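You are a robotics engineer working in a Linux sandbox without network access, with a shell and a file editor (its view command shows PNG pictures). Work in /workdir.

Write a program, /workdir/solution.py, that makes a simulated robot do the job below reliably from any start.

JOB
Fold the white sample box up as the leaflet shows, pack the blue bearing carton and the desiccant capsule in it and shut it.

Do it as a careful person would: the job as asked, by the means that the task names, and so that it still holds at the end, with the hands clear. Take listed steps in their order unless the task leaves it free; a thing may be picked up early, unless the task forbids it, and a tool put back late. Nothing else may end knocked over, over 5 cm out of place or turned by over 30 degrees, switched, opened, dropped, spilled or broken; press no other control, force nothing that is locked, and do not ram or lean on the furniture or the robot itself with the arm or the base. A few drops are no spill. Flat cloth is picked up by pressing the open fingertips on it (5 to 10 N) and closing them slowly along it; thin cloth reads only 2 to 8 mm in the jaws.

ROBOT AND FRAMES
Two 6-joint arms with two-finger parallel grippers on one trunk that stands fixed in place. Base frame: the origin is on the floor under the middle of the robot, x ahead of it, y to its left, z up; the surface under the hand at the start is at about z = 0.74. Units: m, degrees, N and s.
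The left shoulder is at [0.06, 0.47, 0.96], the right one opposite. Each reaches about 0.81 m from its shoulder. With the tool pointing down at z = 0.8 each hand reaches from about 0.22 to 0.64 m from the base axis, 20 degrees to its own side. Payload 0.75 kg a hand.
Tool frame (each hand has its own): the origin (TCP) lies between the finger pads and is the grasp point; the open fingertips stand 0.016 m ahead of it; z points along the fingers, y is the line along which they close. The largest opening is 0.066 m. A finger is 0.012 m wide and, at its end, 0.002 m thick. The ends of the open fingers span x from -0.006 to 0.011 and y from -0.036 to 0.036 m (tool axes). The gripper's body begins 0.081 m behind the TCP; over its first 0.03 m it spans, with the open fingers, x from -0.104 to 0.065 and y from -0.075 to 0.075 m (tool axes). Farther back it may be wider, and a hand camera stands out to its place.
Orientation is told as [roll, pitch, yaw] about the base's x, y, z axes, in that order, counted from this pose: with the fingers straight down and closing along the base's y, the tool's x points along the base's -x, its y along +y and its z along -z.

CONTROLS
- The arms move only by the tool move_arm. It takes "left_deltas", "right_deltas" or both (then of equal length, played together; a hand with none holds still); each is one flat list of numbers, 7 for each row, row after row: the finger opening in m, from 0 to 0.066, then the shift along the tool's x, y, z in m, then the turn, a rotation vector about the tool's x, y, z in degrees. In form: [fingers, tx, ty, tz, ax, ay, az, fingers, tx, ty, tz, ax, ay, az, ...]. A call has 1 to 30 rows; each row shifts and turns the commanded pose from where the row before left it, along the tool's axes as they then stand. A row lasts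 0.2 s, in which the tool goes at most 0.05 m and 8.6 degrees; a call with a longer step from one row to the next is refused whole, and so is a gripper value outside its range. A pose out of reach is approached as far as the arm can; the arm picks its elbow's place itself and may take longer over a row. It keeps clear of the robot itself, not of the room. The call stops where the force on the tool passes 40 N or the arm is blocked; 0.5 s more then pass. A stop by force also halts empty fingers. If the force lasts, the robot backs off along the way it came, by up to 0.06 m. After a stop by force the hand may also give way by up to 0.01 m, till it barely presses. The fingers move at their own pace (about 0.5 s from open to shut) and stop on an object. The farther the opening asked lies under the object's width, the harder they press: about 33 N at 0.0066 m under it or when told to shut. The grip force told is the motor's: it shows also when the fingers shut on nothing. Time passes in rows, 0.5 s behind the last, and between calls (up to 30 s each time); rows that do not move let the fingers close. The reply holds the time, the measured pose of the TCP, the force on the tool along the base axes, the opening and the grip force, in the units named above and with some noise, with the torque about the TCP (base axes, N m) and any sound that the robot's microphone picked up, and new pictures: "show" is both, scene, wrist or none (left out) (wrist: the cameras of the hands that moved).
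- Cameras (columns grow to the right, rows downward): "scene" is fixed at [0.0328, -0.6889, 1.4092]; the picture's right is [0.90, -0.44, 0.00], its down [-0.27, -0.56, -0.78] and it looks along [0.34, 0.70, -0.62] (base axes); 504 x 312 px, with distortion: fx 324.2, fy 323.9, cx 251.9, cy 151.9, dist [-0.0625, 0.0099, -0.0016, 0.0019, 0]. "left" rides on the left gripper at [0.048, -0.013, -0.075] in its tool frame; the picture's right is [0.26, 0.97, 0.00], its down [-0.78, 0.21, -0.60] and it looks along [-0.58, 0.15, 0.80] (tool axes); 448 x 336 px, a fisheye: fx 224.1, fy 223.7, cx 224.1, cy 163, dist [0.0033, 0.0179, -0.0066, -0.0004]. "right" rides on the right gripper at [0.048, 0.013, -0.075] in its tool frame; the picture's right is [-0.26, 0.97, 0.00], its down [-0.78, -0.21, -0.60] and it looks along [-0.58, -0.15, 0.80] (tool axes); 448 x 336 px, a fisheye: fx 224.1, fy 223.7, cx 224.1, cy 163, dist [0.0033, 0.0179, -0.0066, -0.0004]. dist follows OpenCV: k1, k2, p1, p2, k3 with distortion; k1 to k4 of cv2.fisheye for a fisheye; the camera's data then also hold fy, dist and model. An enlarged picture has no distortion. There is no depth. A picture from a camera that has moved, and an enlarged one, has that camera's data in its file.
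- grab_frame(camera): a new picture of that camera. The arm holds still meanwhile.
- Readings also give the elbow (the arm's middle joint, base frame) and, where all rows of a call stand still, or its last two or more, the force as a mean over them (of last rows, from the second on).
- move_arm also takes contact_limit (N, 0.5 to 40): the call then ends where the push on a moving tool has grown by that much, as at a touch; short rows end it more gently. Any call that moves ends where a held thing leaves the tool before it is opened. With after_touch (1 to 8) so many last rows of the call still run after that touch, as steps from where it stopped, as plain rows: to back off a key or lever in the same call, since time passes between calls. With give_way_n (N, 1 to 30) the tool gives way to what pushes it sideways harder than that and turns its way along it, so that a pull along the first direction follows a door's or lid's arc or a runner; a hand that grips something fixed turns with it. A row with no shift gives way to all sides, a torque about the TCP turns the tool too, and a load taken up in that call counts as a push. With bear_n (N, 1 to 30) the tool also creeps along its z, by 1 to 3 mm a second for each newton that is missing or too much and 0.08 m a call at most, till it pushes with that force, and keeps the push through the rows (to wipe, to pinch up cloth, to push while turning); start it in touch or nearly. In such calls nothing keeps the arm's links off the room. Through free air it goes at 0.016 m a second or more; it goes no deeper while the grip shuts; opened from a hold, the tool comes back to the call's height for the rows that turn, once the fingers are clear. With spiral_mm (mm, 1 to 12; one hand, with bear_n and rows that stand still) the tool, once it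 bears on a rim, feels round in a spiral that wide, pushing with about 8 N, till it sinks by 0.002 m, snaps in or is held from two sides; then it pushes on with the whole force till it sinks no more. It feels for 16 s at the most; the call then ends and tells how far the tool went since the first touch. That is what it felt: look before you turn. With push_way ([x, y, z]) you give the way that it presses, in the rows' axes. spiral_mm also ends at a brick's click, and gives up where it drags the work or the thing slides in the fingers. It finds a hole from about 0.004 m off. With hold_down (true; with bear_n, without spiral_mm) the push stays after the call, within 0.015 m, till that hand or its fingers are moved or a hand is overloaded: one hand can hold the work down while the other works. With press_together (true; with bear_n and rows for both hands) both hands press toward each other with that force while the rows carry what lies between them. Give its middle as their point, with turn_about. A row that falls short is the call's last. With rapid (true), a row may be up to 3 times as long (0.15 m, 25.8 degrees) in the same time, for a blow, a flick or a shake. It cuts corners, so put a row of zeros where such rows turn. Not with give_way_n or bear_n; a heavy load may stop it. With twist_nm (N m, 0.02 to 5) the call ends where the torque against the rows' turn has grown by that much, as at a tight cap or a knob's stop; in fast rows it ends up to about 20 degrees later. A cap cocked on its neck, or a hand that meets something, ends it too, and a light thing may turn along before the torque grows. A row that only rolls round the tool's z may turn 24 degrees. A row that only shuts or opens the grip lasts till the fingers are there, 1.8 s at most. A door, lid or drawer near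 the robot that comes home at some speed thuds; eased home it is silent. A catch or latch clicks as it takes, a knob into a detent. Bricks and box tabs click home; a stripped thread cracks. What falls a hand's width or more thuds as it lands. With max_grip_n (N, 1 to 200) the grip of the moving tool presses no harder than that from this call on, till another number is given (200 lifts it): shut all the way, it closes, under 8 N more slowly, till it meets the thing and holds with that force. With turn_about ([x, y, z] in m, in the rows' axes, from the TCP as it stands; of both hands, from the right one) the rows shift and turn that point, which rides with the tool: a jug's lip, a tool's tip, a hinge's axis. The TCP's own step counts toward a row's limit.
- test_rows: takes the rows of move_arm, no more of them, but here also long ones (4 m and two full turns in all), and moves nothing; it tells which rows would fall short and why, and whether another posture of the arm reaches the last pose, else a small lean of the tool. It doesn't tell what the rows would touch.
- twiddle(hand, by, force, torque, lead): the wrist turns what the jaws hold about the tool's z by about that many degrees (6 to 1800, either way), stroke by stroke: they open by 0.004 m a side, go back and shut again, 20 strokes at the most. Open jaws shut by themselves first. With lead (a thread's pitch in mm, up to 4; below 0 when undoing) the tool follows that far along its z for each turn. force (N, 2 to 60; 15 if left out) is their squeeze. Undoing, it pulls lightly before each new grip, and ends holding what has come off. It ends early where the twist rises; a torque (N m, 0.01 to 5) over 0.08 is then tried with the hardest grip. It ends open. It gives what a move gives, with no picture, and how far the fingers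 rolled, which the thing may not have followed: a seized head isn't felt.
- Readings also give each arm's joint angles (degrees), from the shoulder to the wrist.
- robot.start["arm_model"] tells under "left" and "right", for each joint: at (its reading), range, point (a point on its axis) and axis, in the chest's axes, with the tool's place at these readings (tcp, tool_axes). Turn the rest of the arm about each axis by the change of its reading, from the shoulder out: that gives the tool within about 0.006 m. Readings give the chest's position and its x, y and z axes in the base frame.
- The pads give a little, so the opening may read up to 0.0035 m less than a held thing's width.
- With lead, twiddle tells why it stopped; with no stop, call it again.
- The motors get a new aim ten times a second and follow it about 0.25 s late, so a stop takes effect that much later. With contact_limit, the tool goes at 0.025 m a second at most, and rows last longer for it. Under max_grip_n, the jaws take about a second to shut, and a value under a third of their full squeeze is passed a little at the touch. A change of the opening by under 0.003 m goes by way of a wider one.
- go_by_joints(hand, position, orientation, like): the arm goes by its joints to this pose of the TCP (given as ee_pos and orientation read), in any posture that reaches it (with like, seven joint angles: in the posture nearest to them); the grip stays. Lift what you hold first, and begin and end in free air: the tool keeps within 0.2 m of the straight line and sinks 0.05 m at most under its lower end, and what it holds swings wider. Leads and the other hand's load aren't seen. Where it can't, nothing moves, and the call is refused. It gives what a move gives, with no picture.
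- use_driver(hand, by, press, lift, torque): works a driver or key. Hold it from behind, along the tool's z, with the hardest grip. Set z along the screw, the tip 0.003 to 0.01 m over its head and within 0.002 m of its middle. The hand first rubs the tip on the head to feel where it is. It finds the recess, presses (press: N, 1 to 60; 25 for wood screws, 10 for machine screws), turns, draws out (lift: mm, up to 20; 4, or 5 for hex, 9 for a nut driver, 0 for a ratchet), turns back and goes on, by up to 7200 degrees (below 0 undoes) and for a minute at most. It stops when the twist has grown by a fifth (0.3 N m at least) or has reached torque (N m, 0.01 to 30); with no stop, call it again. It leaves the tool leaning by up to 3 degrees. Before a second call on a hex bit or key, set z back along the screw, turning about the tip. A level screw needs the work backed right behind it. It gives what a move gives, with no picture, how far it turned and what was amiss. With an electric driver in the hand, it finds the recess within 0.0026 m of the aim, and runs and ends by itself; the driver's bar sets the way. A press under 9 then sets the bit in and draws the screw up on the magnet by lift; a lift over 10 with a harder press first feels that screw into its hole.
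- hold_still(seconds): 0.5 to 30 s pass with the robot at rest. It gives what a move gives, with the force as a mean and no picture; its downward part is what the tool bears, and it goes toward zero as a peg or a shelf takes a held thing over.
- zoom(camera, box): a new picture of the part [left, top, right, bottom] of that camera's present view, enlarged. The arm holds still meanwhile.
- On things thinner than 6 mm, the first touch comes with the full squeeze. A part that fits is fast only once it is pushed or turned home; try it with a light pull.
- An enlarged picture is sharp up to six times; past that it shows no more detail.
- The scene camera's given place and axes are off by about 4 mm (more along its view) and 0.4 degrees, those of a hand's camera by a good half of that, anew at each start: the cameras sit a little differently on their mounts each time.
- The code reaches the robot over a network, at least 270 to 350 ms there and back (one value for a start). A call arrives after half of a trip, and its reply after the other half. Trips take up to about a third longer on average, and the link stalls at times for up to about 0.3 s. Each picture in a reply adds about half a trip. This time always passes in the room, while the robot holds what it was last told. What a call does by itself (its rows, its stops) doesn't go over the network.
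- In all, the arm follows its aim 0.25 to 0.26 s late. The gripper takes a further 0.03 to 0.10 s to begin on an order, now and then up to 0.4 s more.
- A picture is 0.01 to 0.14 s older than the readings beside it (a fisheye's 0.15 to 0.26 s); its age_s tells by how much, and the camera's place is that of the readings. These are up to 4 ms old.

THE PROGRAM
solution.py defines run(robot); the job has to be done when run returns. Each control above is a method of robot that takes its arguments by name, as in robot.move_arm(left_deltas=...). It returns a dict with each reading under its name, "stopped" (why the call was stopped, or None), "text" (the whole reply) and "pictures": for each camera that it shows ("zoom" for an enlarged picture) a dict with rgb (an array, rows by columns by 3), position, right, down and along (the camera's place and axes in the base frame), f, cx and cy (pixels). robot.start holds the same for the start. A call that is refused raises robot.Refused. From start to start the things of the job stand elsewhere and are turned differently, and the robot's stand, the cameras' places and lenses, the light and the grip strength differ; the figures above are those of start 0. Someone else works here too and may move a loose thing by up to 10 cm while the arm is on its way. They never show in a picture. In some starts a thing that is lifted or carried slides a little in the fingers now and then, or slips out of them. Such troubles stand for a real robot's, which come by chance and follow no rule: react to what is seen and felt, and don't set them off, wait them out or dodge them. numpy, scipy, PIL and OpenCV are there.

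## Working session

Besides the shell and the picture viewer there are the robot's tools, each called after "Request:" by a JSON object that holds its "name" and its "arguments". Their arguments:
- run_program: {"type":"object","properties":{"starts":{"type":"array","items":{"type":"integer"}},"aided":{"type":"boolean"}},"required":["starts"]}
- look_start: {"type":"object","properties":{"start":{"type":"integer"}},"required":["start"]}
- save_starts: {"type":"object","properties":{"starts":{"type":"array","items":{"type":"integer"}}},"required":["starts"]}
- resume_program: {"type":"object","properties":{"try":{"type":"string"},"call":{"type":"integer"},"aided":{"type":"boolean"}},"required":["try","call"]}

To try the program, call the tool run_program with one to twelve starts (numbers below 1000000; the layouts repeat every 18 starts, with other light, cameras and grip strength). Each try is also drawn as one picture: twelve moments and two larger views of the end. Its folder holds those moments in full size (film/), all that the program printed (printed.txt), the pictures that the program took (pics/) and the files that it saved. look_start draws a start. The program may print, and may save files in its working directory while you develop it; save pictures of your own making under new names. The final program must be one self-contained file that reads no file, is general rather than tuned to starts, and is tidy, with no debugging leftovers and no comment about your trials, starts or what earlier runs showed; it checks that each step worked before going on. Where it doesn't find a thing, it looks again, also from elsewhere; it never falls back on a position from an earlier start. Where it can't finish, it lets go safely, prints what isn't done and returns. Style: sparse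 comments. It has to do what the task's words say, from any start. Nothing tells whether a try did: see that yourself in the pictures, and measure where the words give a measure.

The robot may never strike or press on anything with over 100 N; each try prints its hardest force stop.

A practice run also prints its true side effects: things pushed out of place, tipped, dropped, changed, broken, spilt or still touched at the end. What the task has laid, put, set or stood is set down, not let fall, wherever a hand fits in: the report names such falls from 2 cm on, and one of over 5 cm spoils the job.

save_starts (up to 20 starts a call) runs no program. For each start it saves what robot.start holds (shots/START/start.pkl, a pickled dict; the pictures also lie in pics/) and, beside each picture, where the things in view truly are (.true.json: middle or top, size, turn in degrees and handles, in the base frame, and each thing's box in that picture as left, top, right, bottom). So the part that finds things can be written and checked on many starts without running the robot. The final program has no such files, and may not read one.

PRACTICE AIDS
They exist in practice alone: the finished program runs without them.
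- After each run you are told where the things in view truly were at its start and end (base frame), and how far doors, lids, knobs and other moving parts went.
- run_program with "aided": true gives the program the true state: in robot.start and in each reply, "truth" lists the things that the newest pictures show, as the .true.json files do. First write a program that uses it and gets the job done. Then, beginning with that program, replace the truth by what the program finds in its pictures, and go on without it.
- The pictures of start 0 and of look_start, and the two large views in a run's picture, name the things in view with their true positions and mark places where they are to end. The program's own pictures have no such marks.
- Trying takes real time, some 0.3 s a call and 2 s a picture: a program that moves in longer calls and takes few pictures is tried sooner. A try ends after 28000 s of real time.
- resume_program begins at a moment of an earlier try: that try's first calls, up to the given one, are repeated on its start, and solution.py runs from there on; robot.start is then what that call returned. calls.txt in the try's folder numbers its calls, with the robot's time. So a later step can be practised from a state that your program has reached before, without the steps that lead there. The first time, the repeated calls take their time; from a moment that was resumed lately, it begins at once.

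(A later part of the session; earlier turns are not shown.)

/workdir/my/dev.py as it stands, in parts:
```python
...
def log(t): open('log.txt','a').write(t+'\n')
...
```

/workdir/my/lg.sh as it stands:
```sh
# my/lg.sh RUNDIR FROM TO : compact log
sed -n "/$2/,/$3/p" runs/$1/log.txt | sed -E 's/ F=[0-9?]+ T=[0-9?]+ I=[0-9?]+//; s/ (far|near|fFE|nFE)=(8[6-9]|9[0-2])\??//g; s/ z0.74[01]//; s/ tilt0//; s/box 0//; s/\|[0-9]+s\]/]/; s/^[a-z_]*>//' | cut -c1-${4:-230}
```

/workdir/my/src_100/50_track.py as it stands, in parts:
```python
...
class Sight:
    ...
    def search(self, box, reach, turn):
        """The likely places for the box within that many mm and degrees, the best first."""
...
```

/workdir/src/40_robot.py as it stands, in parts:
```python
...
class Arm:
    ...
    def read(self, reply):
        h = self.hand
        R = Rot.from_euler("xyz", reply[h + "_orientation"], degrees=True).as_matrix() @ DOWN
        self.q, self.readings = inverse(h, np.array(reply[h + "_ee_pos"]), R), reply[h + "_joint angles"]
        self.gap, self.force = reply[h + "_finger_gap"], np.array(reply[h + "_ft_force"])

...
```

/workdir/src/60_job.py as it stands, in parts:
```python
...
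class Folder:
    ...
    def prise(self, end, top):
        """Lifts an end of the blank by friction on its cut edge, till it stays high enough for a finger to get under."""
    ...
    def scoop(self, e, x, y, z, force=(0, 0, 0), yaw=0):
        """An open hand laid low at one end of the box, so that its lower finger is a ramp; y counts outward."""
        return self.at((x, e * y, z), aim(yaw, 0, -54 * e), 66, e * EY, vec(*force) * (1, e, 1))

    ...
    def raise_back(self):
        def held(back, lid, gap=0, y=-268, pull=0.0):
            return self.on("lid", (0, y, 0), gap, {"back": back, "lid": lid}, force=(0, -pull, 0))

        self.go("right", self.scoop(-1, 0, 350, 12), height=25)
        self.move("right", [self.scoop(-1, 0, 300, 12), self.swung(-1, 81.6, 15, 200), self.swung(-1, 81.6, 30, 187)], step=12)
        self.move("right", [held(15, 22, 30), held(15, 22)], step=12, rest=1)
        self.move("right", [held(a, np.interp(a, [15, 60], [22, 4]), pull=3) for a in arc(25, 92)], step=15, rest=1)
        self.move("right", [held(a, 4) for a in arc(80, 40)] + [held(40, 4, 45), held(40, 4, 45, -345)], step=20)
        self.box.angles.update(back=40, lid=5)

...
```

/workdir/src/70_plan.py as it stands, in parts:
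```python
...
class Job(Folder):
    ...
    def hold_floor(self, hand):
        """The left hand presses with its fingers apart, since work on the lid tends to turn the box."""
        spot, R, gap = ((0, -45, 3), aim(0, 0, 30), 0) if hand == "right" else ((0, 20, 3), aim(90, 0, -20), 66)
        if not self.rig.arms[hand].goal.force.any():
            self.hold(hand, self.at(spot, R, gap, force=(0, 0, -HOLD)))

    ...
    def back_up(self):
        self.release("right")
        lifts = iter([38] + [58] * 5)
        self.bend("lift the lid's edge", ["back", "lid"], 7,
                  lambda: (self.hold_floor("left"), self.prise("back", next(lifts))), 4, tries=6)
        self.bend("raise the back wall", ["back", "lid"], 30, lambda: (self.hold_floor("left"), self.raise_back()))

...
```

Request:
{"name": "resume_program", "arguments": {"try": "101_start556", "call": 286, "aided": true}}

```text
start 556: the program ran to its end; ended at 1173 s after 147 calls; force stops 0; side effects: none; picture: runs/104_start556/film.png
truly, at the start (base frame, m): white sample box middle [0.397, -0.188, 0.741], turned 164.0 degrees; blue bearing carton middle [0.284, 0.148, 0.75], turned 122.0 degrees; white sample box inside top [0.397, -0.189, 0.743], turned 164.0 degrees; desiccant capsule middle [0.23, 0.255, 0.75], turned -20.0 degrees; white sample box front wall middle [0.427, -0.085, 0.741], turned to -0.0 degrees (shut 90.0, open 0.0); white sample box right side middle [0.3, -0.159, 0.741], turned to -0.0 degrees (shut 90.0, open 0.0); white sample box wall top middle [0.435, -0.059, 0.741], turned to -0.0 degrees (shut 90.0, open 0.0); white sample box right front ear middle [0.33, -0.056, 0.741], turned to -0.0 degrees (shut 90.0, open 0.0); white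 sample box inner wall middle [0.442, -0.032, 0.741], turned to 0.0 degrees (shut 90.0, open 0.0); white sample box left side middle [0.494, -0.216, 0.741], turned to -0.0 degrees (shut 90.0, open 0.0); white sample box left front ear middle [0.524, -0.113, 0.741], turned to -0.0 degrees (shut 90.0, open 0.0); white sample box back wall middle [0.368, -0.29, 0.741], turned to -0.0 degrees (shut 90.0, open 0.0); white sample box right back ear middle [0.271, -0.261, 0.741], turned to 0.0 degrees (shut 90.0, open 0.0); white sample box left back ear middle [0.465, -0.317, 0.741], turned to 0.0 degrees (shut 90.0, open 0.0); leaflet middle [0.67, -0.026, 0.873], turned -96.0 degrees; white sample box lid middle [0.339, -0.387, 0.741], turned to 0.0 degrees (shut 90.0, open 0.0)
truly, at the end (base frame, m): white sample box middle [0.353, -0.079, 0.741], turned 177.0 degrees; white sample box inside top [0.352, -0.08, 0.743], turned 177.0 degrees; white sample box back wall middle [0.349, -0.161, 0.766], turned to 87.4 degrees (shut 90.0, open 0.0); white sample box lid middle [0.352, -0.086, 0.79], turned to 92.6 degrees (shut 90.0, open 0.0); white sample box right lid wing middle [0.281, -0.079, 0.771], turned to 91.7 degrees (shut 90.0, open 0.0); white sample box right side middle [0.276, -0.075, 0.766], turned to 89.2 degrees (shut 90.0, open 0.0); white sample box left side middle [0.429, -0.082, 0.766], turned to 89.2 degrees (shut 90.0, open 0.0); white sample box wall top middle [0.356, 0.0, 0.791], turned to 88.0 degrees (shut 90.0, open 0.0); white sample box lid flap middle [0.356, -0.008, 0.77], turned to 87.0 degrees (shut 90.0, open 0.0); white sample box inner wall middle [0.356, -0.004, 0.767], turned to 91.2 degrees (shut 90.0, open 0.0); white sample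 box right front ear middle [0.309, 0.002, 0.766], turned to 89.6 degrees (shut 90.0, open 0.0); white sample box front wall middle [0.356, 0.003, 0.766], turned to 89.4 degrees (shut 90.0, open 0.0)
truly, parts that move: white sample box front wall turns from 90 (shut) to 0 (open) degrees: -0 at the start, -0 to 90.5 on the way, 89.4 at the end; white sample box right side turns from 90 (shut) to 0 (open) degrees: -0 at the start, -0 to 89.5 on the way, 89.2 at the end; white sample box wall top turns from 90 (shut) to 0 (open) degrees: -0 at the start, -0 to 89.3 on the way, 88 at the end; white sample box right front ear turns from 90 (shut) to 0 (open) degrees: -0 at the start, -0 to 89.6 on the way, 89.6 at the end; white sample box inner wall turns from 90 (shut) to 0 (open) degrees: 0 at the start, 0 to 91.7 on the way, 91.2 at the end; white sample box left side turns from 90 (shut) to 0 (open) degrees: -0 at the start, -0 to 89.2 on the way, 89.2 at the end; white sample box left front ear turns from 90 (shut) to 0 (open) degrees: -0 at the start, -0 to -0 on the way, -0 at the end; white sample box back wall turns from 90 (shut) to 0 (open) degrees: -0 at the start, -0 to 90.5 on the way, 87.4 at the end
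DONE
```

Request:
{"name": "resume_program", "arguments": {"try": "100_start513", "call": 309, "aided": true}}

```text
start 513: the program ran to its end; ended at 1058 s after 101 calls; force stops 0; side effects: none; picture: runs/105_start513/film.png
truly, at the start (base frame, m): white sample box middle [0.366, -0.135, 0.741], turned 160.0 degrees; blue bearing carton middle [0.373, 0.156, 0.75], turned 111.0 degrees; white sample box inside top [0.365, -0.137, 0.743], turned 160.0 degrees; desiccant capsule middle [0.474, 0.181, 0.75], turned -137.0 degrees; white sample box inner wall middle [0.421, 0.017, 0.741], turned to 0.0 degrees (shut 90.0, open 0.0); white sample box wall top middle [0.412, -0.009, 0.741], turned to -0.0 degrees (shut 90.0, open 0.0); white sample box right front ear middle [0.308, 0.0, 0.741], turned to -0.0 degrees (shut 90.0, open 0.0); white sample box front wall middle [0.402, -0.035, 0.741], turned to -0.0 degrees (shut 90.0, open 0.0); white sample box right side middle [0.271, -0.1, 0.741], turned to -0.0 degrees (shut 90.0, open 0.0); white sample box back wall middle [0.329, -0.235, 0.741], turned to -0.0 degrees (shut 90.0, open 0.0); white sample box right back ear middle [0.235, -0.2, 0.741], turned to 0.0 degrees (shut 90.0, open 0.0); white sample box left side middle [0.461, -0.17, 0.741], turned to -0.0 degrees (shut 90.0, open 0.0); white sample box left front ear middle [0.498, -0.069, 0.741], turned to -0.0 degrees (shut 90.0, open 0.0); white sample box left back ear middle [0.424, -0.269, 0.741], turned to 0.0 degrees (shut 90.0, open 0.0); white sample box lid middle [0.295, -0.33, 0.741], turned to 0.0 degrees (shut 90.0, open 0.0); white sample box right lid wing middle [0.208, -0.302, 0.741], turned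 to 0.0 degrees (shut 90.0, open 0.0)
truly, at the end (base frame, m): white sample box inside top [0.36, -0.07, 0.743], turned -178.0 degrees; white sample box right back ear middle [0.314, -0.149, 0.766], turned to 89.5 degrees (shut 90.0, open 0.0); white sample box back wall middle [0.363, -0.151, 0.766], turned to 87.5 degrees (shut 90.0, open 0.0); white sample box lid middle [0.36, -0.076, 0.789], turned to 93.6 degrees (shut 90.0, open 0.0); white sample box right lid wing middle [0.288, -0.076, 0.77], turned to 87.8 degrees (shut 90.0, open 0.0); white sample box right side middle [0.284, -0.071, 0.766], turned to 89.4 degrees (shut 90.0, open 0.0); white sample box left side middle [0.437, -0.066, 0.766], turned to 89.4 degrees (shut 90.0, open 0.0); white sample box wall top middle [0.357, 0.01, 0.791], turned to 89.9 degrees (shut 90.0, open 0.0); white sample box right front ear middle [0.31, 0.008, 0.766], turned to 89.6 degrees (shut 90.0, open 0.0); white sample box front wall middle [0.357, 0.013, 0.766], turned to 89.4 degrees (shut 90.0, open 0.0); white sample box inner wall middle [0.358, 0.006, 0.766], turned to 89.5 degrees (shut 90.0, open 0.0); white sample box lid flap middle [0.358, 0.001, 0.767], turned to 85.8 degrees (shut 90.0, open 0.0); leaflet middle [0.647, -0.087, 0.873], turned -86.0 degrees
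truly, parts that move: white sample box inner wall turns from 90 (shut) to 0 (open) degrees: 0 at the start, -0.6 to 109.1 on the way, 89.5 at the end; white sample box wall top turns from 90 (shut) to 0 (open) degrees: -0 at the start, -0.4 to 101.2 on the way, 89.9 at the end; white sample box right front ear turns from 90 (shut) to 0 (open) degrees: -0 at the start, -66 to 171.9 on the way, 89.6 at the end; white sample box front wall turns from 90 (shut) to 0 (open) degrees: -0 at the start, -0.1 to 90.9 on the way, 89.4 at the end; white sample box right side turns from 90 (shut) to 0 (open) degrees: -0 at the start, -0.1 to 158.3 on the way, 89.4 at the end; white sample box back wall turns from 90 (shut) to 0 (open) degrees: -0 at the start, -0 to 90.5 on the way, 87.5 at the end; white sample box right back ear turns from 90 (shut) to 0 (open) degrees: 0 at the start, -65.9 to 170.7 on the way, 89.5 at the end; white sample box left side turns from 90 (shut) to 0 (open) degrees: -0 at the start, -0.1 to 149.5 on the way, 89.4 at the end
DONE
```

```bash
cd /workdir; cat > my/shift.py <<'E'
import glob,re,sys,os
for d in sorted(glob.glob('/workdir/runs/*'),key=os.path.getmtime)[-int(sys.argv[1]):]:
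    prev=None; out=[]
    for l in open(d+'/log.txt'):
        m=re.search(r'^(\S+) \[(\d+)\|.*?box (\S+) (\S+) z\S+ (\S+)',l)
        if not m: continue
        v=[float(m[k]) for k in (3,4,5)]
        if prev and not re.search('drag|pull|crease_side',m[1]) and (abs(v[2]-prev[2])>1.5 or max(abs(v[0]-prev[0]),abs(v[1]-prev[1]))>.004): out.append(f"{m[1].split('>')[-1]}[{m[2]}] {1000*(v[0]-prev[0]):.0f},{1000*(v[1]-prev[1]):.0f},{v[2]-prev[2]:.0f}")
        prev=v
    print(d[14:],' | '.join(out))
E
python3 my/shift.py 2; python3 my/brief.py 2; sh my/lg.sh 104_start556 . "CHECKPOINT lid" 400 | grep -v "^go\|^\^err" | sed 's/|l.*|r/|r/; s/fBE=.. nBE=..//' | head -70 | cut -c1-170
```

```text
104_start556 flatten_wing[347] -5,-4,-4 | flatten_wing[373] -4,-2,-3
105_start513 flatten_wing[335] -3,-1,-3 | flatten_wing[349] 5,2,3 | tuck_flap[397] -2,6,1
== 104_start556 back 326 lid 383 packed 414 shut 431
   repeats: {"lift the lid's edge": 4, 'slide the box into place': 2} | worst 3 mm, q>=0.26
   349:Fl:6
   - - - - - B=25 - Fl=54 fW=92 nW=92 END T=88 I=91 B=87 L=93 Fl=87 fW=91 nW=92
== 105_start513 back 325 lid 360 packed 391 shut 408
   repeats: {} | worst 2 mm, q>=0.3
   
   - - - - - B=23 L=9? Fl=53 fW=88? nW=88 END T=90 I=90 B=88 L=94 Fl=86? fW=88 nW=88
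prise [288] .348 -0.071 1.1  nW=1 |r*[  1 -299  7] e[ 1 -6 2] g66 F[-12 -15 23] 
prise [289] .349 -0.069 1.1  nW=1 |r*[  0 -265 106] e[ 0 14 6] g66 F[-0 0 -9] 
prise [290] .349 -0.069 1.1  nW=1 |r*[ -0 -250 153] e[-0 10 7] g66 F[ 2 1 -7] 
prise [291] .349 -0.069 1.1  nW=1 |r*[  1 -322  97] e[1 2 1] g66 F[-8 3 3] 
^after lift the lid's edge
prise [296] .349 -0.069 0.6  |r*[  3 -297  7] e[ 3 -5 2] g66 F[-13 -13 18] 
prise [297] .349 -0.068 1.1 B=14 L=12 Fl=2  |r*[  1 -265 108] e[ 1 12 4] g66 F[-0 2 -9] 
prise [298] .349 -0.068 1.1 B=39 L=12 Fl=2  |r*[ -2 -216 200] e[-2 2 2] g66 F[ 1 -0 4] 
prise [299] .349 -0.068 1.1 B=7 L=-2 Fl=1  |r*[  1 -315 136] e[ 1 2 -0] g66 F[-7 3 4] 
^after lift the lid's edge
prise [304] .349 -0.068 0.6 B=6 L=-3 Fl=1  |r*[  3 -298  7] e[ 3 -6 1] g66 F[-16 -14 20] 
prise [305] .350 -0.068 1.1 B=22 L=3  |r*[  0 -265 110] e[ 0 12 6] g66 F[-0 0 -8] 
prise [306] .350 -0.068 1.1 B=40 L=11  |r*[ -2 -215 200] e[-2 4 2] g66 F[ 1 -1 3] 
prise [307] .350 -0.068 1.1 B=9 L=-2  |r*[ -0 -316 136] e[-0 1 -0] g66 F[-7 3 4] 
^after lift the lid's edge
prise [312] .350 -0.068 0.6 B=6 L=-4  |r*[  3 -297  7] e[ 3 -5 2] g66 F[-16 -15 24] 
prise [313] .350 -0.067 1.1 B=22 L=3  |r*[  1 -266 109] e[ 1 11 4] g66 F[-0 1 -8] 
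prise [314] .350 -0.067 1.1 B=41 L=11  |r*[ -1 -215 200] e[-1 3 2] g66 F[ 1 -2 4] 
prise [315] .350 -0.067 1.1 B=10 L=-2  |r*[ -0 -316 136] e[-0 2 0] g66 F[-7 3 4] 
^after lift the lid's edge
raise_back [320] .350 -0.068 1.1 B=10? L=4  |r*[ -1 -225 123] e[-1 -0 2] g66 F[-1 -0 -9] 
raise_back [321] .350 -0.068 1.1 B=10? L=7  |r*[ -1 -238  96] e[-1 0 -0] g2 F[ 2 -0 4] 
raise_back [322] .350 -0.068 1.1 B=89 L=8 fBE=88? nBE=90 |r*[ -2 -68 185] e[-2 -2 -2] g2 F[ -9 -13 -5] 
raise_back [323] .350 -0.068 0.6 B=32  |r*[ -1 -274 182] e[-1 -1 0] g45 F[ 1 1 -7] 
^after raise the back wall
CHECKPOINT back call 326
release [327] .350 -0.069 0.6 B=32  |r [ -81 -206 250] e[-0 -3 0] g66 F[-4 -2 -1] 
pull [329] .349 -0.069 0.6 B=32  |r [ -81 -206 250] e[ 0 -2 -0] g66 F[-3 -2 -1] 
pull [330] .356 -0.074 z0.743 0.6 B=32  |r [ -88 -202 250] e[ 0 -2 -0] g66 F[-2 -1 0] 
pull [331] .356 -0.074 0.6 B=31  |r [ -88 -202 250] e[ 0 -2 -0] g66 F[-3 -2 -1] 
^after slide the box into place
hold [337] .356 -0.074 0.6 B=31  |r [ -87 -201 250] e[ 0 -2 -0] g66 F[-0 -2 0] 
fold_wing [339] .356 -0.073 0.6 B=31 L=-1  |r*[ 99 -225  88] e[-1 -0 -2] g2 F[-3 -0 4] 
fold_wing [340] .354 -0.074 0.0 B=37 L=-9 Fl=-18 fBE=88 fW=138 nBE=90 |r*[ 52 -217 104] e[ 2 -1 -0] g2 F[4 1 2] 
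fold_wing [341] .355 -0.074 0.0 B=33 L=-2 Fl=-5 fBE=88 fW=69 nBE=90 |r*[ 90 -241 143] e[ 0 1 -1] g20 F[ 0 0 -8] 
^after fold the far wing
flatten_wing [346] .354 -0.073 0.0 B=33 L=-2 Fl=-5 fBE=88 fW=69 nBE=90 |r*[ 99 -219  97] e[ 1 0 -1] g23 F[11 1 -8] 
flatten_wing [347] .349 -0.077 -3.5 B=34 L=-3 Fl=-5 fBE=88 fW=172 nBE=90 |r*[ 49 -228  93] e[ 5 -4 2] g5 F[ 5 -2 4] 
flatten_wing [348] .349 -0.076 -3.5 B=33 L=-1 Fl=-5 fBE=88 fW=92 nBE=90 |r*[ 98 -258 122] e[0 0 1] g23 F[-0 0 -8] 
^after fold the far wing in
release [352] .349 -0.076 -3.4 B=33 L=-1 Fl=-5 fBE=88 fW=92 nBE=90 |r [ -68 -204 251] e[-2 -2 1] g66 F[ 6 4 -0] 
pull [354] .349 -0.076 -3.4 B=32 L=-1 Fl=-5 fBE=88 fW=92 nBE=90 |r [ -68 -204 251] e[-3 -2 1] g66 F[ 5 3 -1] 
pull [355] .353 -0.074 z0.742 -0.5 B=32 L=-1 Fl=-5 fBE=88 fW=92 nBE=90 |r [ -91 -202 251] e[-3 -2 1] g66 F[ 5 1 -1] 
pull [356] .355 -0.074 0.0 B=32 L=-1 Fl=-5 fBE=88 fW=92 nBE=90 |r [ -91 -202 251] e[-3 -2 1] g66 F[ 4 2 -0] 
^after slide the box into place
hold [362] .355 -0.075 0.0 B=31 L=-1 Fl=-5 fBE=88 fW=92 nBE=90 |r [ -87 -202 251] e[-3 -2 1] g66 F[ 2 0 -1] 
fold_wing [364] .355 -0.075 0.0 B=32 Fl=-5 fBE=88 fW=92 nBE=90 |r*[ -95 -225  88] e[ 5 0 -1] g2 F[-4 -1 4] 
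fold_wing [365] .355 -0.075 -0.5 B=36 L=-6 Fl=-22 fBE=88 fW=92 nBE=90 nW=128 |r*[ -54 -214 106] e[-1 -0 -1] g2 F[-10 -1  2] 
fold_wing [366] .355 -0.075 -0.5 B=33 L=-2 Fl=-8 fBE=88 fW=92 nBE=90 nW=66 |r*[ -86 -246 142] e[1 0 1] g20 F[-2 2 -8] 
^after fold the near wing
flatten_wing [371] .355 -0.075 -0.5 B=33 L=-2 Fl=-8 fBE=88 fW=92 nBE=90 nW=66 |r*[ -95 -220  95] e[ 4 0 -1] g22 F[-5 0 2] 
flatten_wing [372] .356 -0.075 0.5 B=33 L=-2 Fl=-8 fBE=88 fW=92 nBE=90 nW=172 |r*[ -45 -223  90] e[-2 2 0] g6 F[-11 -2  6] 
flatten_wing [373] .352 -0.077 -2.9 B=31 Fl=-6 fBE=88 fW=92 nBE=90 nW=92 |r*[ -93 -260 122] e[ 4 -0 2] g24 F[ -0  0 -10] 
^after fold the near wing in
fold_flap [378] .352 -0.077 -2.9 B=31 Fl=-4 fBE=88 fW=92 nBE=90 nW=92 |r*[  2 -267 112] e[ 2 -1 -1] g2 F[ 0 -1 2] 
fold_flap [379] .352 -0.077 -2.9 B=18 Fl=115 fBE=88 fW=92 nBE=90 nW=92 |r*[  3 -262  77] e[3 1 1] g2 F[-6 -7 2] 
fold_flap [380] .352 -0.077 -2.9 B=25 Fl=54 fBE=88 fW=92 nBE=90 nW=92 |r*[  0 -281 155] e[0 1 1] g30 F[ 1 2 -7] 
^after fold the flap
CHECKPOINT lid call 383
release [384] .352 -0.078 -2.9 B=25 Fl=54 fBE=88 fW=92 nBE=90 nW=92 |r [ -71 -201 252] e[ 1 -1 2] g66 F[-5 -4 -3] 
^locate carton [ 0.435  0.19  -1.553] true [ 0.437  0.19  -3.135]
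^spot carton [ 0.435  0.19  -1.553] true [ 0.437  0.19  -3.135]
^locate capsule [0.229 0.255 0.   ] true [ 0.232  0.255 -0.36 ]
^spot capsule [0.229 0.255 0.   ] true [ 0.232  0.255 -0.36 ]
^locate carton [ 0.434  0.19  -1.571] true [ 0.437  0.19  -3.135]
pick [389] .352 -0.078 -2.9 B=25 Fl=54 fBE=88 fW=92 nBE=90 nW=92 |r [ -70 -200 252] e[1 0 2] g66 F[-3 -2 -0] 
pick [390] .352 -0.078 -2.9 B=25 Fl=54 fBE=88 fW=92 nBE=90 nW=92 |r [ -70 -200 252] e[1 0 2] g66 F[-3 -1 -0] 
carry [391] .352 -0.078 -2.9 B=25 Fl=54 fBE=88 fW=92 nBE=90 nW=92 |r [ -70 -200 252] e[1 0 2] g66 F[-2 -2 1] 
carry [392] .352 -0.078 -2.9 B=25 Fl=54 fBE=88 fW=92 nBE=90 nW=92 |r [ -70 -200 252] e[2 0 2] g66 F[-1 -1 0] 
set_down [393] .352 -0.078 -2.9 B=25 Fl=54 fBE=88 fW=92 nBE=90 nW=92 |r [ -70 -200 252] e[2 0 2] g66 F[-2 -1 -0] 
```

```bash
cd /workdir; python3 - <<'E'
def sub(f,a,b):
    s=open(f).read(); assert s.count(a)==1,(f,a,s.count(a)); open(f,'w').write(s.replace(a,b))
sub('src/70_plan.py','''["back", "lid"], 7,
                  lambda: (self.hold_floor("left"), self.prise("back", next(lifts))), 4, tries=6)''','''["back", "lid"], 5,
                  lambda: (self.hold_floor("left"), self.prise("back", next(lifts))), 3, tries=6)''')
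sub('src/60_job.py','self.scoop(-1, 0, 350, 12), height=25)','self.scoop(-1, 0, 350, 8), height=25)')
sub('src/60_job.py','[self.scoop(-1, 0, 300, 12), self.swung','[self.scoop(-1, 0, 340, 5), self.scoop(-1, 0, 305, 5), self.swung')
E
python3 build.py my/e4.py; LIM=8 NOBOX=1 LX=.4925 python3 my/mock.py 11 2>&1 | tail | cut -c1-220
```

```text
  ! crease_side:1250<sides_up:1819<persist:1926 leaflet=8(r:rail w:leaflet)
  ! crease_side:1250<sides_up:1819<persist:1926 leaflet=8(r:rail w:leaflet)
  ! crease_top:1411<front_rolled:1868<persist:1926 joint=3(left q2)
  ! flatten_wing:1382<lid_folded:1885<persist:1926 leaflet=6(r:bracket w:leaflet)
DONE
clock 800
```

Request:
{"name": "run_program", "arguments": {"starts": [2021,2023,2024,2029,2025,2028], "aided": true}}

```text
start 2021: the program ran to its end; ended at 1109 s after 440 calls; force stops 0; side effects: none; picture: runs/106_start2021/film.png
truly, at the start (base frame, m): white sample box middle [0.361, -0.112, 0.741], turned 150.0 degrees; blue bearing carton middle [0.315, 0.097, 0.75], turned -123.0 degrees; white sample box inside top [0.36, -0.113, 0.743], turned 150.0 degrees; desiccant capsule middle [0.471, 0.118, 0.75], turned 140.0 degrees; white sample box right front ear middle [0.326, 0.032, 0.741], turned to -0.0 degrees (shut 90.0, open 0.0); white sample box right side middle [0.273, -0.061, 0.741], turned to -0.0 degrees (shut 90.0, open 0.0); white sample box back wall middle [0.308, -0.204, 0.741], turned to -0.0 degrees (shut 90.0, open 0.0); white sample box inner wall middle [0.441, 0.029, 0.741], turned to 0.0 degrees (shut 90.0, open 0.0); white sample box wall top middle [0.427, 0.005, 0.741], turned to -0.0 degrees (shut 90.0, open 0.0); white sample box right back ear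 middle [0.22, -0.153, 0.741], turned to 0.0 degrees (shut 90.0, open 0.0); white sample box front wall middle [0.413, -0.019, 0.741], turned to -0.0 degrees (shut 90.0, open 0.0); white sample box left side middle [0.448, -0.162, 0.741], turned to -0.0 degrees (shut 90.0, open 0.0); white sample box left back ear middle [0.396, -0.254, 0.741], turned to 0.0 degrees (shut 90.0, open 0.0); white sample box left front ear middle [0.502, -0.069, 0.741], turned to -0.0 degrees (shut 90.0, open 0.0); white sample box lid middle [0.258, -0.292, 0.741], turned to 0.0 degrees (shut 90.0, open 0.0); white sample box right lid wing middle [0.177, -0.249, 0.741], turned to 0.0 degrees (shut 90.0, open 0.0)
truly, at the end (base frame, m): white sample box middle [0.357, -0.079, 0.741], turned 179.0 degrees; white sample box inside top [0.357, -0.081, 0.743], turned 179.0 degrees; white sample box back wall middle [0.355, -0.162, 0.766], turned to 87.4 degrees (shut 90.0, open 0.0); white sample box lid middle [0.357, -0.086, 0.79], turned to 92.7 degrees (shut 90.0, open 0.0); white sample box right lid wing middle [0.284, -0.082, 0.771], turned to 88.4 degrees (shut 90.0, open 0.0); white sample box right side middle [0.28, -0.078, 0.766], turned to 89.2 degrees (shut 90.0, open 0.0); white sample box left side middle [0.434, -0.081, 0.766], turned to 89.2 degrees (shut 90.0, open 0.0); white sample box wall top middle [0.358, -0.001, 0.791], turned to 87.5 degrees (shut 90.0, open 0.0); white sample box lid flap middle [0.358, -0.009, 0.77], turned to 86.9 degrees (shut 90.0, open 0.0); white sample box right front ear middle [0.311, 0.0, 0.766], turned to 89.6 degrees (shut 90.0, open 0.0); white sample box inner wall middle [0.358, -0.005, 0.767], turned to 91.7 degrees (shut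 90.0, open 0.0); white sample box front wall middle [0.358, 0.003, 0.766], turned to 89.4 degrees (shut 90.0, open 0.0); leaflet middle [0.723, -0.201, 0.873], turned -89.0 degrees
truly, parts that move: white sample box right front ear turns from 90 (shut) to 0 (open) degrees: -0 at the start, -70.1 to 172 on the way, 89.6 at the end; white sample box right side turns from 90 (shut) to 0 (open) degrees: -0 at the start, -0 to 159.4 on the way, 89.2 at the end; white sample box back wall turns from 90 (shut) to 0 (open) degrees: -0 at the start, -0.5 to 90.5 on the way, 87.4 at the end; white sample box inner wall turns from 90 (shut) to 0 (open) degrees: 0 at the start, 0 to 105.7 on the way, 91.7 at the end; white sample box wall top turns from 90 (shut) to 0 (open) degrees: -0 at the start, -0.5 to 104.2 on the way, 87.5 at the end; white sample box right back ear turns from 90 (shut) to 0 (open) degrees: 0 at the start, -70.1 to 166 on the way, 89.4 at the end; white sample box front wall turns from 90 (shut) to 0 (open) degrees: -0 at the start, -0.1 to 90.8 on the way, 89.4 at the end; white sample box left side turns from 90 (shut) to 0 (open) degrees: -0 at the start, -0.1 to 149 on the way, 89.2 at the end
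   ## heard click, click
DONE

start 2023: the program ran to its end; ended at 1097 s after 415 calls; force stops 0; side effects: none; picture: runs/106_start2023/film.png
truly, at the start (base frame, m): white sample box middle [0.332, -0.121, 0.741], turned 169.0 degrees; blue bearing carton middle [0.445, 0.132, 0.75], turned 4.0 degrees; white sample box inside top [0.332, -0.123, 0.743], turned 169.0 degrees; desiccant capsule middle [0.42, 0.204, 0.75], turned 108.0 degrees; white sample box back wall middle [0.312, -0.226, 0.741], turned to -0.0 degrees (shut 90.0, open 0.0); white sample box right side middle [0.233, -0.102, 0.741], turned to -0.0 degrees (shut 90.0, open 0.0); white sample box left side middle [0.432, -0.141, 0.741], turned to -0.0 degrees (shut 90.0, open 0.0); white sample box right back ear middle [0.213, -0.206, 0.741], turned to 0.0 degrees (shut 90.0, open 0.0); white sample box inner wall middle [0.363, 0.037, 0.741], turned to 0.0 degrees (shut 90.0, open 0.0); white sample box left back ear middle [0.411, -0.244, 0.741], turned to 0.0 degrees (shut 90.0, open 0.0); white sample box front wall middle [0.353, -0.017, 0.741], turned to -0.0 degrees (shut 90.0, open 0.0); white sample box wall top middle [0.358, 0.01, 0.741], turned to -0.0 degrees (shut 90.0, open 0.0); white sample box right front ear middle [0.254, 0.003, 0.741], turned to -0.0 degrees (shut 90.0, open 0.0); white sample box left front ear middle [0.452, -0.035, 0.741], turned to -0.0 degrees (shut 90.0, open 0.0); white sample box lid middle [0.293, -0.325, 0.741], turned to 0.0 degrees (shut 90.0, open 0.0); white sample box right lid wing middle [0.203, -0.311, 0.741], turned to 0.0 degrees (shut 90.0, open 0.0)
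truly, at the end (base frame, m): white sample box middle [0.346, -0.063, 0.741], turned -180.0 degrees; white sample box inside top [0.346, -0.065, 0.743], turned -180.0 degrees; white sample box right back ear middle [0.297, -0.142, 0.766], turned to 89.5 degrees (shut 90.0, open 0.0); white sample box back wall middle [0.346, -0.146, 0.766], turned to 87.4 degrees (shut 90.0, open 0.0); white sample box lid middle [0.346, -0.07, 0.79], turned to 92.6 degrees (shut 90.0, open 0.0); white sample box right lid wing middle [0.274, -0.067, 0.772], turned to 91.3 degrees (shut 90.0, open 0.0); white sample box right side middle [0.269, -0.063, 0.766], turned to 89.2 degrees (shut 90.0, open 0.0); white sample box left side middle [0.423, -0.063, 0.766], turned to 89.2 degrees (shut 90.0, open 0.0); white sample box wall top middle [0.346, 0.016, 0.791], turned to 88.8 degrees (shut 90.0, open 0.0); white sample box right front ear middle [0.298, 0.015, 0.766], turned to 89.6 degrees (shut 90.0, open 0.0); white sample box front wall middle [0.346, 0.019, 0.766], turned to 89.5 degrees (shut 90.0, open 0.0); white sample box inner wall middle [0.346, 0.012, 0.766], turned to 91.7 degrees (shut 90.0, open 0.0); white sample box lid flap middle [0.346, 0.008, 0.77], turned to 85.7 degrees (shut 90.0, open 0.0)
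truly, parts that move: white sample box back wall turns from 90 (shut) to 0 (open) degrees: -0 at the start, -0 to 90.5 on the way, 87.4 at the end; white sample box right side turns from 90 (shut) to 0 (open) degrees: -0 at the start, -0.1 to 161 on the way, 89.2 at the end; white sample box left side turns from 90 (shut) to 0 (open) degrees: -0 at the start, -0.1 to 148.4 on the way, 89.2 at the end; white sample box right back ear turns from 90 (shut) to 0 (open) degrees: 0 at the start, -78 to 170.3 on the way, 89.5 at the end; white sample box inner wall turns from 90 (shut) to 0 (open) degrees: 0 at the start, 0 to 110 on the way, 91.7 at the end; white sample box left back ear turns from 90 (shut) to 0 (open) degrees: 0 at the start, -32.3 to 170.2 on the way, 89.5 at the end; white sample box front wall turns from 90 (shut) to 0 (open) degrees: -0 at the start, -0.1 to 90.6 on the way, 89.5 at the end; white sample box wall top turns from 90 (shut) to 0 (open) degrees: -0 at the start, -0.5 to 99.2 on the way, 88.8 at the end
   ## heard click, click
DONE

start 2024: the program ran to its end; ended at 944 s after 361 calls; force stops 0; side effects: none; picture: runs/106_start2024/film.png
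truly, at the start (base frame, m): white sample box middle [0.344, -0.081, 0.741], turned 176.0 degrees; blue bearing carton middle [0.422, 0.155, 0.75], turned -72.0 degrees; white sample box inside top [0.344, -0.082, 0.743], turned 176.0 degrees; desiccant capsule middle [0.478, 0.235, 0.75], turned 71.0 degrees; white sample box back wall middle [0.338, -0.187, 0.741], turned to -0.0 degrees (shut 90.0, open 0.0); white sample box right side middle [0.243, -0.074, 0.741], turned to -0.0 degrees (shut 90.0, open 0.0); white sample box left side middle [0.445, -0.087, 0.741], turned to -0.0 degrees (shut 90.0, open 0.0); white sample box right back ear middle [0.237, -0.18, 0.741], turned to 0.0 degrees (shut 90.0, open 0.0); white sample box left back ear middle [0.438, -0.193, 0.741], turned to 0.0 degrees (shut 90.0, open 0.0); white sample box front wall middle [0.351, 0.025, 0.741], turned to -0.0 degrees (shut 90.0, open 0.0); white sample box wall top middle [0.353, 0.053, 0.741], turned to -0.0 degrees (shut 90.0, open 0.0); white sample box right front ear middle [0.25, 0.033, 0.741], turned to -0.0 degrees (shut 90.0, open 0.0); white sample box lid middle [0.331, -0.288, 0.741], turned to 0.0 degrees (shut 90.0, open 0.0); white sample box left front ear middle [0.452, 0.02, 0.741], turned to -0.0 degrees (shut 90.0, open 0.0); white sample box right lid wing middle [0.24, -0.285, 0.741], turned to 0.0 degrees (shut 90.0, open 0.0); white sample box inner wall middle [0.355, 0.081, 0.741], turned to 0.0 degrees (shut 90.0, open 0.0)
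truly, at the end (base frame, m): white sample box middle [0.362, -0.076, 0.741], turned 179.0 degrees; white sample box inside top [0.362, -0.077, 0.743], turned 179.0 degrees; white sample box right back ear middle [0.311, -0.153, 0.766], turned to 89.4 degrees (shut 90.0, open 0.0); white sample box back wall middle [0.36, -0.158, 0.766], turned to 87.4 degrees (shut 90.0, open 0.0); white sample box lid middle [0.362, -0.083, 0.79], turned to 92.8 degrees (shut 90.0, open 0.0); white sample box right lid wing middle [0.289, -0.078, 0.771], turned to 88.5 degrees (shut 90.0, open 0.0); white sample box right side middle [0.285, -0.074, 0.766], turned to 89.3 degrees (shut 90.0, open 0.0); white sample box left side middle [0.439, -0.077, 0.766], turned to 89.3 degrees (shut 90.0, open 0.0); white sample box wall top middle [0.364, 0.003, 0.791], turned to 88.6 degrees (shut 90.0, open 0.0); white sample box right front ear middle [0.316, 0.004, 0.766], turned to 89.6 degrees (shut 90.0, open 0.0); white sample box lid flap middle [0.363, -0.005, 0.77], turned to 86.9 degrees (shut 90.0, open 0.0); white sample box front wall middle [0.364, 0.006, 0.766], turned to 89.4 degrees (shut 90.0, open 0.0); white sample box inner wall middle [0.363, -0.001, 0.766], turned to 90.6 degrees (shut 90.0, open 0.0); leaflet middle [0.675, -0.147, 0.873], turned -78.0 degrees
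truly, parts that move: white sample box back wall turns from 90 (shut) to 0 (open) degrees: -0 at the start, -0.1 to 90.5 on the way, 87.4 at the end; white sample box right side turns from 90 (shut) to 0 (open) degrees: -0 at the start, -0 to 160.3 on the way, 89.3 at the end; white sample box left side turns from 90 (shut) to 0 (open) degrees: -0 at the start, -0 to 149.3 on the way, 89.3 at the end; white sample box right back ear turns from 90 (shut) to 0 (open) degrees: 0 at the start, -74.5 to 170.9 on the way, 89.4 at the end; white sample box left back ear turns from 90 (shut) to 0 (open) degrees: 0 at the start, -35.9 to 171.1 on the way, 89.4 at the end; white sample box front wall turns from 90 (shut) to 0 (open) degrees: -0 at the start, -0.1 to 90.5 on the way, 89.4 at the end; white sample box wall top turns from 90 (shut) to 0 (open) degrees: -0 at the start, -0.5 to 97.5 on the way, 88.6 at the end; white sample box right front ear turns from 90 (shut) to 0 (open) degrees: -0 at the start, -74.6 to 171.3 on the way, 89.6 at the end
   ## heard click, click
DONE

start 2029: the program ran to its end; ended at 1051 s after 403 calls; force stops 0; side effects: none; picture: runs/106_start2029/film.png
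truly, at the start (base frame, m): white sample box middle [0.436, -0.171, 0.741], turned 146.0 degrees; blue bearing carton middle [0.316, 0.087, 0.75], turned -97.0 degrees; white sample box inside top [0.435, -0.173, 0.743], turned 146.0 degrees; desiccant capsule middle [0.398, 0.146, 0.75], turned -26.0 degrees; white sample box right side middle [0.352, -0.115, 0.741], turned to -0.0 degrees (shut 90.0, open 0.0); white sample box back wall middle [0.376, -0.259, 0.741], turned to -0.0 degrees (shut 90.0, open 0.0); white sample box right back ear middle [0.293, -0.203, 0.741], turned to 0.0 degrees (shut 90.0, open 0.0); white sample box front wall middle [0.495, -0.083, 0.741], turned to -0.0 degrees (shut 90.0, open 0.0); white sample box right front ear middle [0.412, -0.026, 0.741], turned to -0.0 degrees (shut 90.0, open 0.0); white sample box left side middle [0.52, -0.228, 0.741], turned to -0.0 degrees (shut 90.0, open 0.0); white sample box wall top middle [0.511, -0.06, 0.741], turned to -0.0 degrees (shut 90.0, open 0.0); white sample box left back ear middle [0.461, -0.315, 0.741], turned to 0.0 degrees (shut 90.0, open 0.0); white sample box inner wall middle [0.526, -0.037, 0.741], turned to 0.0 degrees (shut 90.0, open 0.0); white sample box left front ear middle [0.579, -0.138, 0.741], turned to -0.0 degrees (shut 90.0, open 0.0); white sample box lid middle [0.32, -0.343, 0.741], turned to 0.0 degrees (shut 90.0, open 0.0); white sample box right lid wing middle [0.243, -0.295, 0.741], turned to 0.0 degrees (shut 90.0, open 0.0)
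truly, at the end (base frame, m): white sample box middle [0.354, -0.072, 0.741], turned -178.0 degrees; white sample box inside top [0.354, -0.073, 0.743], turned -178.0 degrees; white sample box right back ear middle [0.307, -0.152, 0.766], turned to 89.4 degrees (shut 90.0, open 0.0); white sample box back wall middle [0.357, -0.154, 0.766], turned to 87.4 degrees (shut 90.0, open 0.0); white sample box lid middle [0.354, -0.079, 0.79], turned to 92.8 degrees (shut 90.0, open 0.0); white sample box right lid wing middle [0.282, -0.078, 0.771], turned to 90.7 degrees (shut 90.0, open 0.0); white sample box right side middle [0.277, -0.074, 0.766], turned to 89.3 degrees (shut 90.0, open 0.0); white sample box left side middle [0.431, -0.069, 0.766], turned to 89.3 degrees (shut 90.0, open 0.0); white sample box wall top middle [0.351, 0.007, 0.791], turned to 90.0 degrees (shut 90.0, open 0.0); white sample box lid flap middle [0.352, -0.001, 0.77], turned to 86.8 degrees (shut 90.0, open 0.0); white sample box right front ear middle [0.304, 0.005, 0.766], turned to 89.6 degrees (shut 90.0, open 0.0); white sample box front wall middle [0.351, 0.01, 0.766], turned to 89.4 degrees (shut 90.0, open 0.0); white sample box inner wall middle [0.351, 0.003, 0.766], turned to 89.2 degrees (shut 90.0, open 0.0); leaflet middle [0.727, -0.18, 0.873], turned -103.0 degrees
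truly, parts that move: white sample box right side turns from 90 (shut) to 0 (open) degrees: -0 at the start, -0.1 to 160.4 on the way, 89.3 at the end; white sample box back wall turns from 90 (shut) to 0 (open) degrees: -0 at the start, -0 to 90.5 on the way, 87.4 at the end; white sample box right back ear turns from 90 (shut) to 0 (open) degrees: 0 at the start, -75.1 to 170.7 on the way, 89.4 at the end; white sample box front wall turns from 90 (shut) to 0 (open) degrees: -0 at the start, -0.2 to 90.6 on the way, 89.4 at the end; white sample box right front ear turns from 90 (shut) to 0 (open) degrees: -0 at the start, -75.1 to 170.8 on the way, 89.6 at the end; white sample box left side turns from 90 (shut) to 0 (open) degrees: -0 at the start, -0 to 149.9 on the way, 89.3 at the end; white sample box wall top turns from 90 (shut) to 0 (open) degrees: -0 at the start, -0.5 to 96.9 on the way, 90 at the end; white sample box left back ear turns from 90 (shut) to 0 (open) degrees: 0 at the start, -37.6 to 168.3 on the way, 89.4 at the end
   ## heard click, click
DONE

start 2025: the program ran to its end; ended at 1093 s after 421 calls; force stops 0; side effects: none; picture: runs/106_start2025/film.png
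truly, at the start (base frame, m): white sample box middle [0.366, -0.135, 0.741], turned 160.0 degrees; blue bearing carton middle [0.373, 0.156, 0.75], turned 111.0 degrees; white sample box inside top [0.365, -0.137, 0.743], turned 160.0 degrees; desiccant capsule middle [0.474, 0.181, 0.75], turned -137.0 degrees; white sample box back wall middle [0.329, -0.235, 0.741], turned to -0.0 degrees (shut 90.0, open 0.0); white sample box right front ear middle [0.308, 0.0, 0.741], turned to -0.0 degrees (shut 90.0, open 0.0); white sample box right back ear middle [0.235, -0.2, 0.741], turned to 0.0 degrees (shut 90.0, open 0.0); white sample box right side middle [0.271, -0.1, 0.741], turned to -0.0 degrees (shut 90.0, open 0.0); white sample box left back ear middle [0.424, -0.269, 0.741], turned to 0.0 degrees (shut 90.0, open 0.0); white sample box lid middle [0.295, -0.33, 0.741], turned to 0.0 degrees (shut 90.0, open 0.0); white sample box inner wall middle [0.421, 0.017, 0.741], turned to 0.0 degrees (shut 90.0, open 0.0); white sample box left side middle [0.461, -0.17, 0.741], turned to -0.0 degrees (shut 90.0, open 0.0); white sample box wall top middle [0.412, -0.009, 0.741], turned to -0.0 degrees (shut 90.0, open 0.0); white sample box right lid wing middle [0.208, -0.302, 0.741], turned to 0.0 degrees (shut 90.0, open 0.0); white sample box front wall middle [0.402, -0.035, 0.741], turned to -0.0 degrees (shut 90.0, open 0.0); white sample box left lid wing middle [0.379, -0.364, 0.741], turned to 0.0 degrees (shut 90.0, open 0.0)
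truly, at the end (base frame, m): white sample box middle [0.36, -0.07, 0.741], turned -178.0 degrees; white sample box inside top [0.36, -0.072, 0.743], turned -178.0 degrees; white sample box back wall middle [0.362, -0.153, 0.766], turned to 87.5 degrees (shut 90.0, open 0.0); white sample box lid middle [0.36, -0.077, 0.79], turned to 93.0 degrees (shut 90.0, open 0.0); white sample box right lid wing middle [0.289, -0.076, 0.771], turned to 91.5 degrees (shut 90.0, open 0.0); white sample box right side middle [0.283, -0.073, 0.766], turned to 89.5 degrees (shut 90.0, open 0.0); white sample box left side middle [0.437, -0.068, 0.766], turned to 89.3 degrees (shut 90.0, open 0.0); white sample box wall top middle [0.358, 0.008, 0.791], turned to 90.5 degrees (shut 90.0, open 0.0); white sample box right front ear middle [0.31, 0.007, 0.766], turned to 89.6 degrees (shut 90.0, open 0.0); white sample box front wall middle [0.357, 0.012, 0.766], turned to 89.4 degrees (shut 90.0, open 0.0); white sample box lid flap middle [0.358, 0.0, 0.769], turned to 86.6 degrees (shut 90.0, open 0.0); white sample box inner wall middle [0.358, 0.004, 0.766], turned to 88.7 degrees (shut 90.0, open 0.0); leaflet middle [0.647, -0.087, 0.873], turned -86.0 degrees
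truly, parts that move: white sample box back wall turns from 90 (shut) to 0 (open) degrees: -0 at the start, -0 to 90.5 on the way, 87.5 at the end; white sample box right front ear turns from 90 (shut) to 0 (open) degrees: -0 at the start, -77.2 to 170.5 on the way, 89.6 at the end; white sample box right back ear turns from 90 (shut) to 0 (open) degrees: 0 at the start, -77.1 to 170.5 on the way, 89.4 at the end; white sample box right side turns from 90 (shut) to 0 (open) degrees: -0 at the start, -0 to 160.8 on the way, 89.5 at the end; white sample box left back ear turns from 90 (shut) to 0 (open) degrees: 0 at the start, -33.8 to 171.5 on the way, 89.4 at the end; white sample box lid turns from 90 (shut) to 0 (open) degrees: 0 at the start, -0.3 to 93 on the way, 93 at the end; white sample box inner wall turns from 90 (shut) to 0 (open) degrees: 0 at the start, -0.7 to 109.2 on the way, 88.7 at the end; white sample box left side turns from 90 (shut) to 0 (open) degrees: -0 at the start, -0.2 to 148.8 on the way, 89.3 at the end
   ## heard click, click
trying to pack the carton: the carton is not square in the fingers
DONE

start 2028: the program ran to its end; ended at 1081 s after 421 calls; force stops 0; side effects: none; picture: runs/106_start2028/film.png
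truly, at the start (base frame, m): white sample box middle [0.367, -0.054, 0.741], turned 149.0 degrees; blue bearing carton middle [0.301, 0.276, 0.75], turned -140.0 degrees; white sample box inside top [0.366, -0.055, 0.743], turned 149.0 degrees; desiccant capsule middle [0.316, 0.385, 0.75], turned 101.0 degrees; white sample box right side middle [0.28, -0.002, 0.741], turned to -0.0 degrees (shut 90.0, open 0.0); white sample box right back ear middle [0.226, -0.092, 0.741], turned to 0.0 degrees (shut 90.0, open 0.0); white sample box right front ear middle [0.335, 0.09, 0.741], turned to -0.0 degrees (shut 90.0, open 0.0); white sample box back wall middle [0.312, -0.145, 0.741], turned to -0.0 degrees (shut 90.0, open 0.0); white sample box front wall middle [0.421, 0.037, 0.741], turned to -0.0 degrees (shut 90.0, open 0.0); white sample box wall top middle [0.436, 0.061, 0.741], turned to -0.0 degrees (shut 90.0, open 0.0); white sample box left side middle [0.453, -0.106, 0.741], turned to -0.0 degrees (shut 90.0, open 0.0); white sample box inner wall middle [0.45, 0.085, 0.741], turned to 0.0 degrees (shut 90.0, open 0.0); white sample box right lid wing middle [0.18, -0.187, 0.741], turned to 0.0 degrees (shut 90.0, open 0.0); white sample box left back ear middle [0.399, -0.196, 0.741], turned to 0.0 degrees (shut 90.0, open 0.0); white sample box lid middle [0.26, -0.231, 0.741], turned to 0.0 degrees (shut 90.0, open 0.0); white sample box left front ear middle [0.509, -0.014, 0.741], turned to -0.0 degrees (shut 90.0, open 0.0)
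truly, at the end (base frame, m): white sample box middle [0.358, -0.072, 0.741], turned 178.0 degrees; white sample box inside top [0.358, -0.074, 0.743], turned 178.0 degrees; white sample box back wall middle [0.356, -0.155, 0.766], turned to 87.4 degrees (shut 90.0, open 0.0); white sample box lid middle [0.358, -0.08, 0.79], turned to 92.7 degrees (shut 90.0, open 0.0); white sample box right lid wing middle [0.286, -0.075, 0.771], turned to 91.5 degrees (shut 90.0, open 0.0); white sample box right side middle [0.281, -0.07, 0.766], turned to 89.3 degrees (shut 90.0, open 0.0); white sample box left side middle [0.435, -0.074, 0.766], turned to 89.3 degrees (shut 90.0, open 0.0); white sample box wall top middle [0.36, 0.006, 0.791], turned to 90.3 degrees (shut 90.0, open 0.0); white sample box right front ear middle [0.312, 0.007, 0.766], turned to 89.6 degrees (shut 90.0, open 0.0); white sample box front wall middle [0.36, 0.009, 0.766], turned to 89.4 degrees (shut 90.0, open 0.0); white sample box lid flap middle [0.36, -0.002, 0.77], turned to 86.9 degrees (shut 90.0, open 0.0); white sample box inner wall middle [0.36, 0.002, 0.766], turned to 88.9 degrees (shut 90.0, open 0.0); leaflet middle [0.672, -0.133, 0.873], turned -106.0 degrees
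truly, parts that move: white sample box right side turns from 90 (shut) to 0 (open) degrees: -0 at the start, -0.1 to 157.1 on the way, 89.3 at the end; white sample box right back ear turns from 90 (shut) to 0 (open) degrees: 0 at the start, -61.9 to 171.2 on the way, 89.4 at the end; white sample box right front ear turns from 90 (shut) to 0 (open) degrees: -0 at the start, -61.9 to 170.5 on the way, 89.6 at the end; white sample box back wall turns from 90 (shut) to 0 (open) degrees: -0 at the start, -0 to 90.5 on the way, 87.4 at the end; white sample box front wall turns from 90 (shut) to 0 (open) degrees: -0 at the start, -0.1 to 90.5 on the way, 89.4 at the end; white sample box wall top turns from 90 (shut) to 0 (open) degrees: -0 at the start, -0.5 to 102.6 on the way, 90.3 at the end; white sample box left side turns from 90 (shut) to 0 (open) degrees: -0 at the start, -0 to 148 on the way, 89.3 at the end; white sample box inner wall turns from 90 (shut) to 0 (open) degrees: 0 at the start, -0.5 to 108.9 on the way, 88.9 at the end
   ## heard click, click
DONE
```

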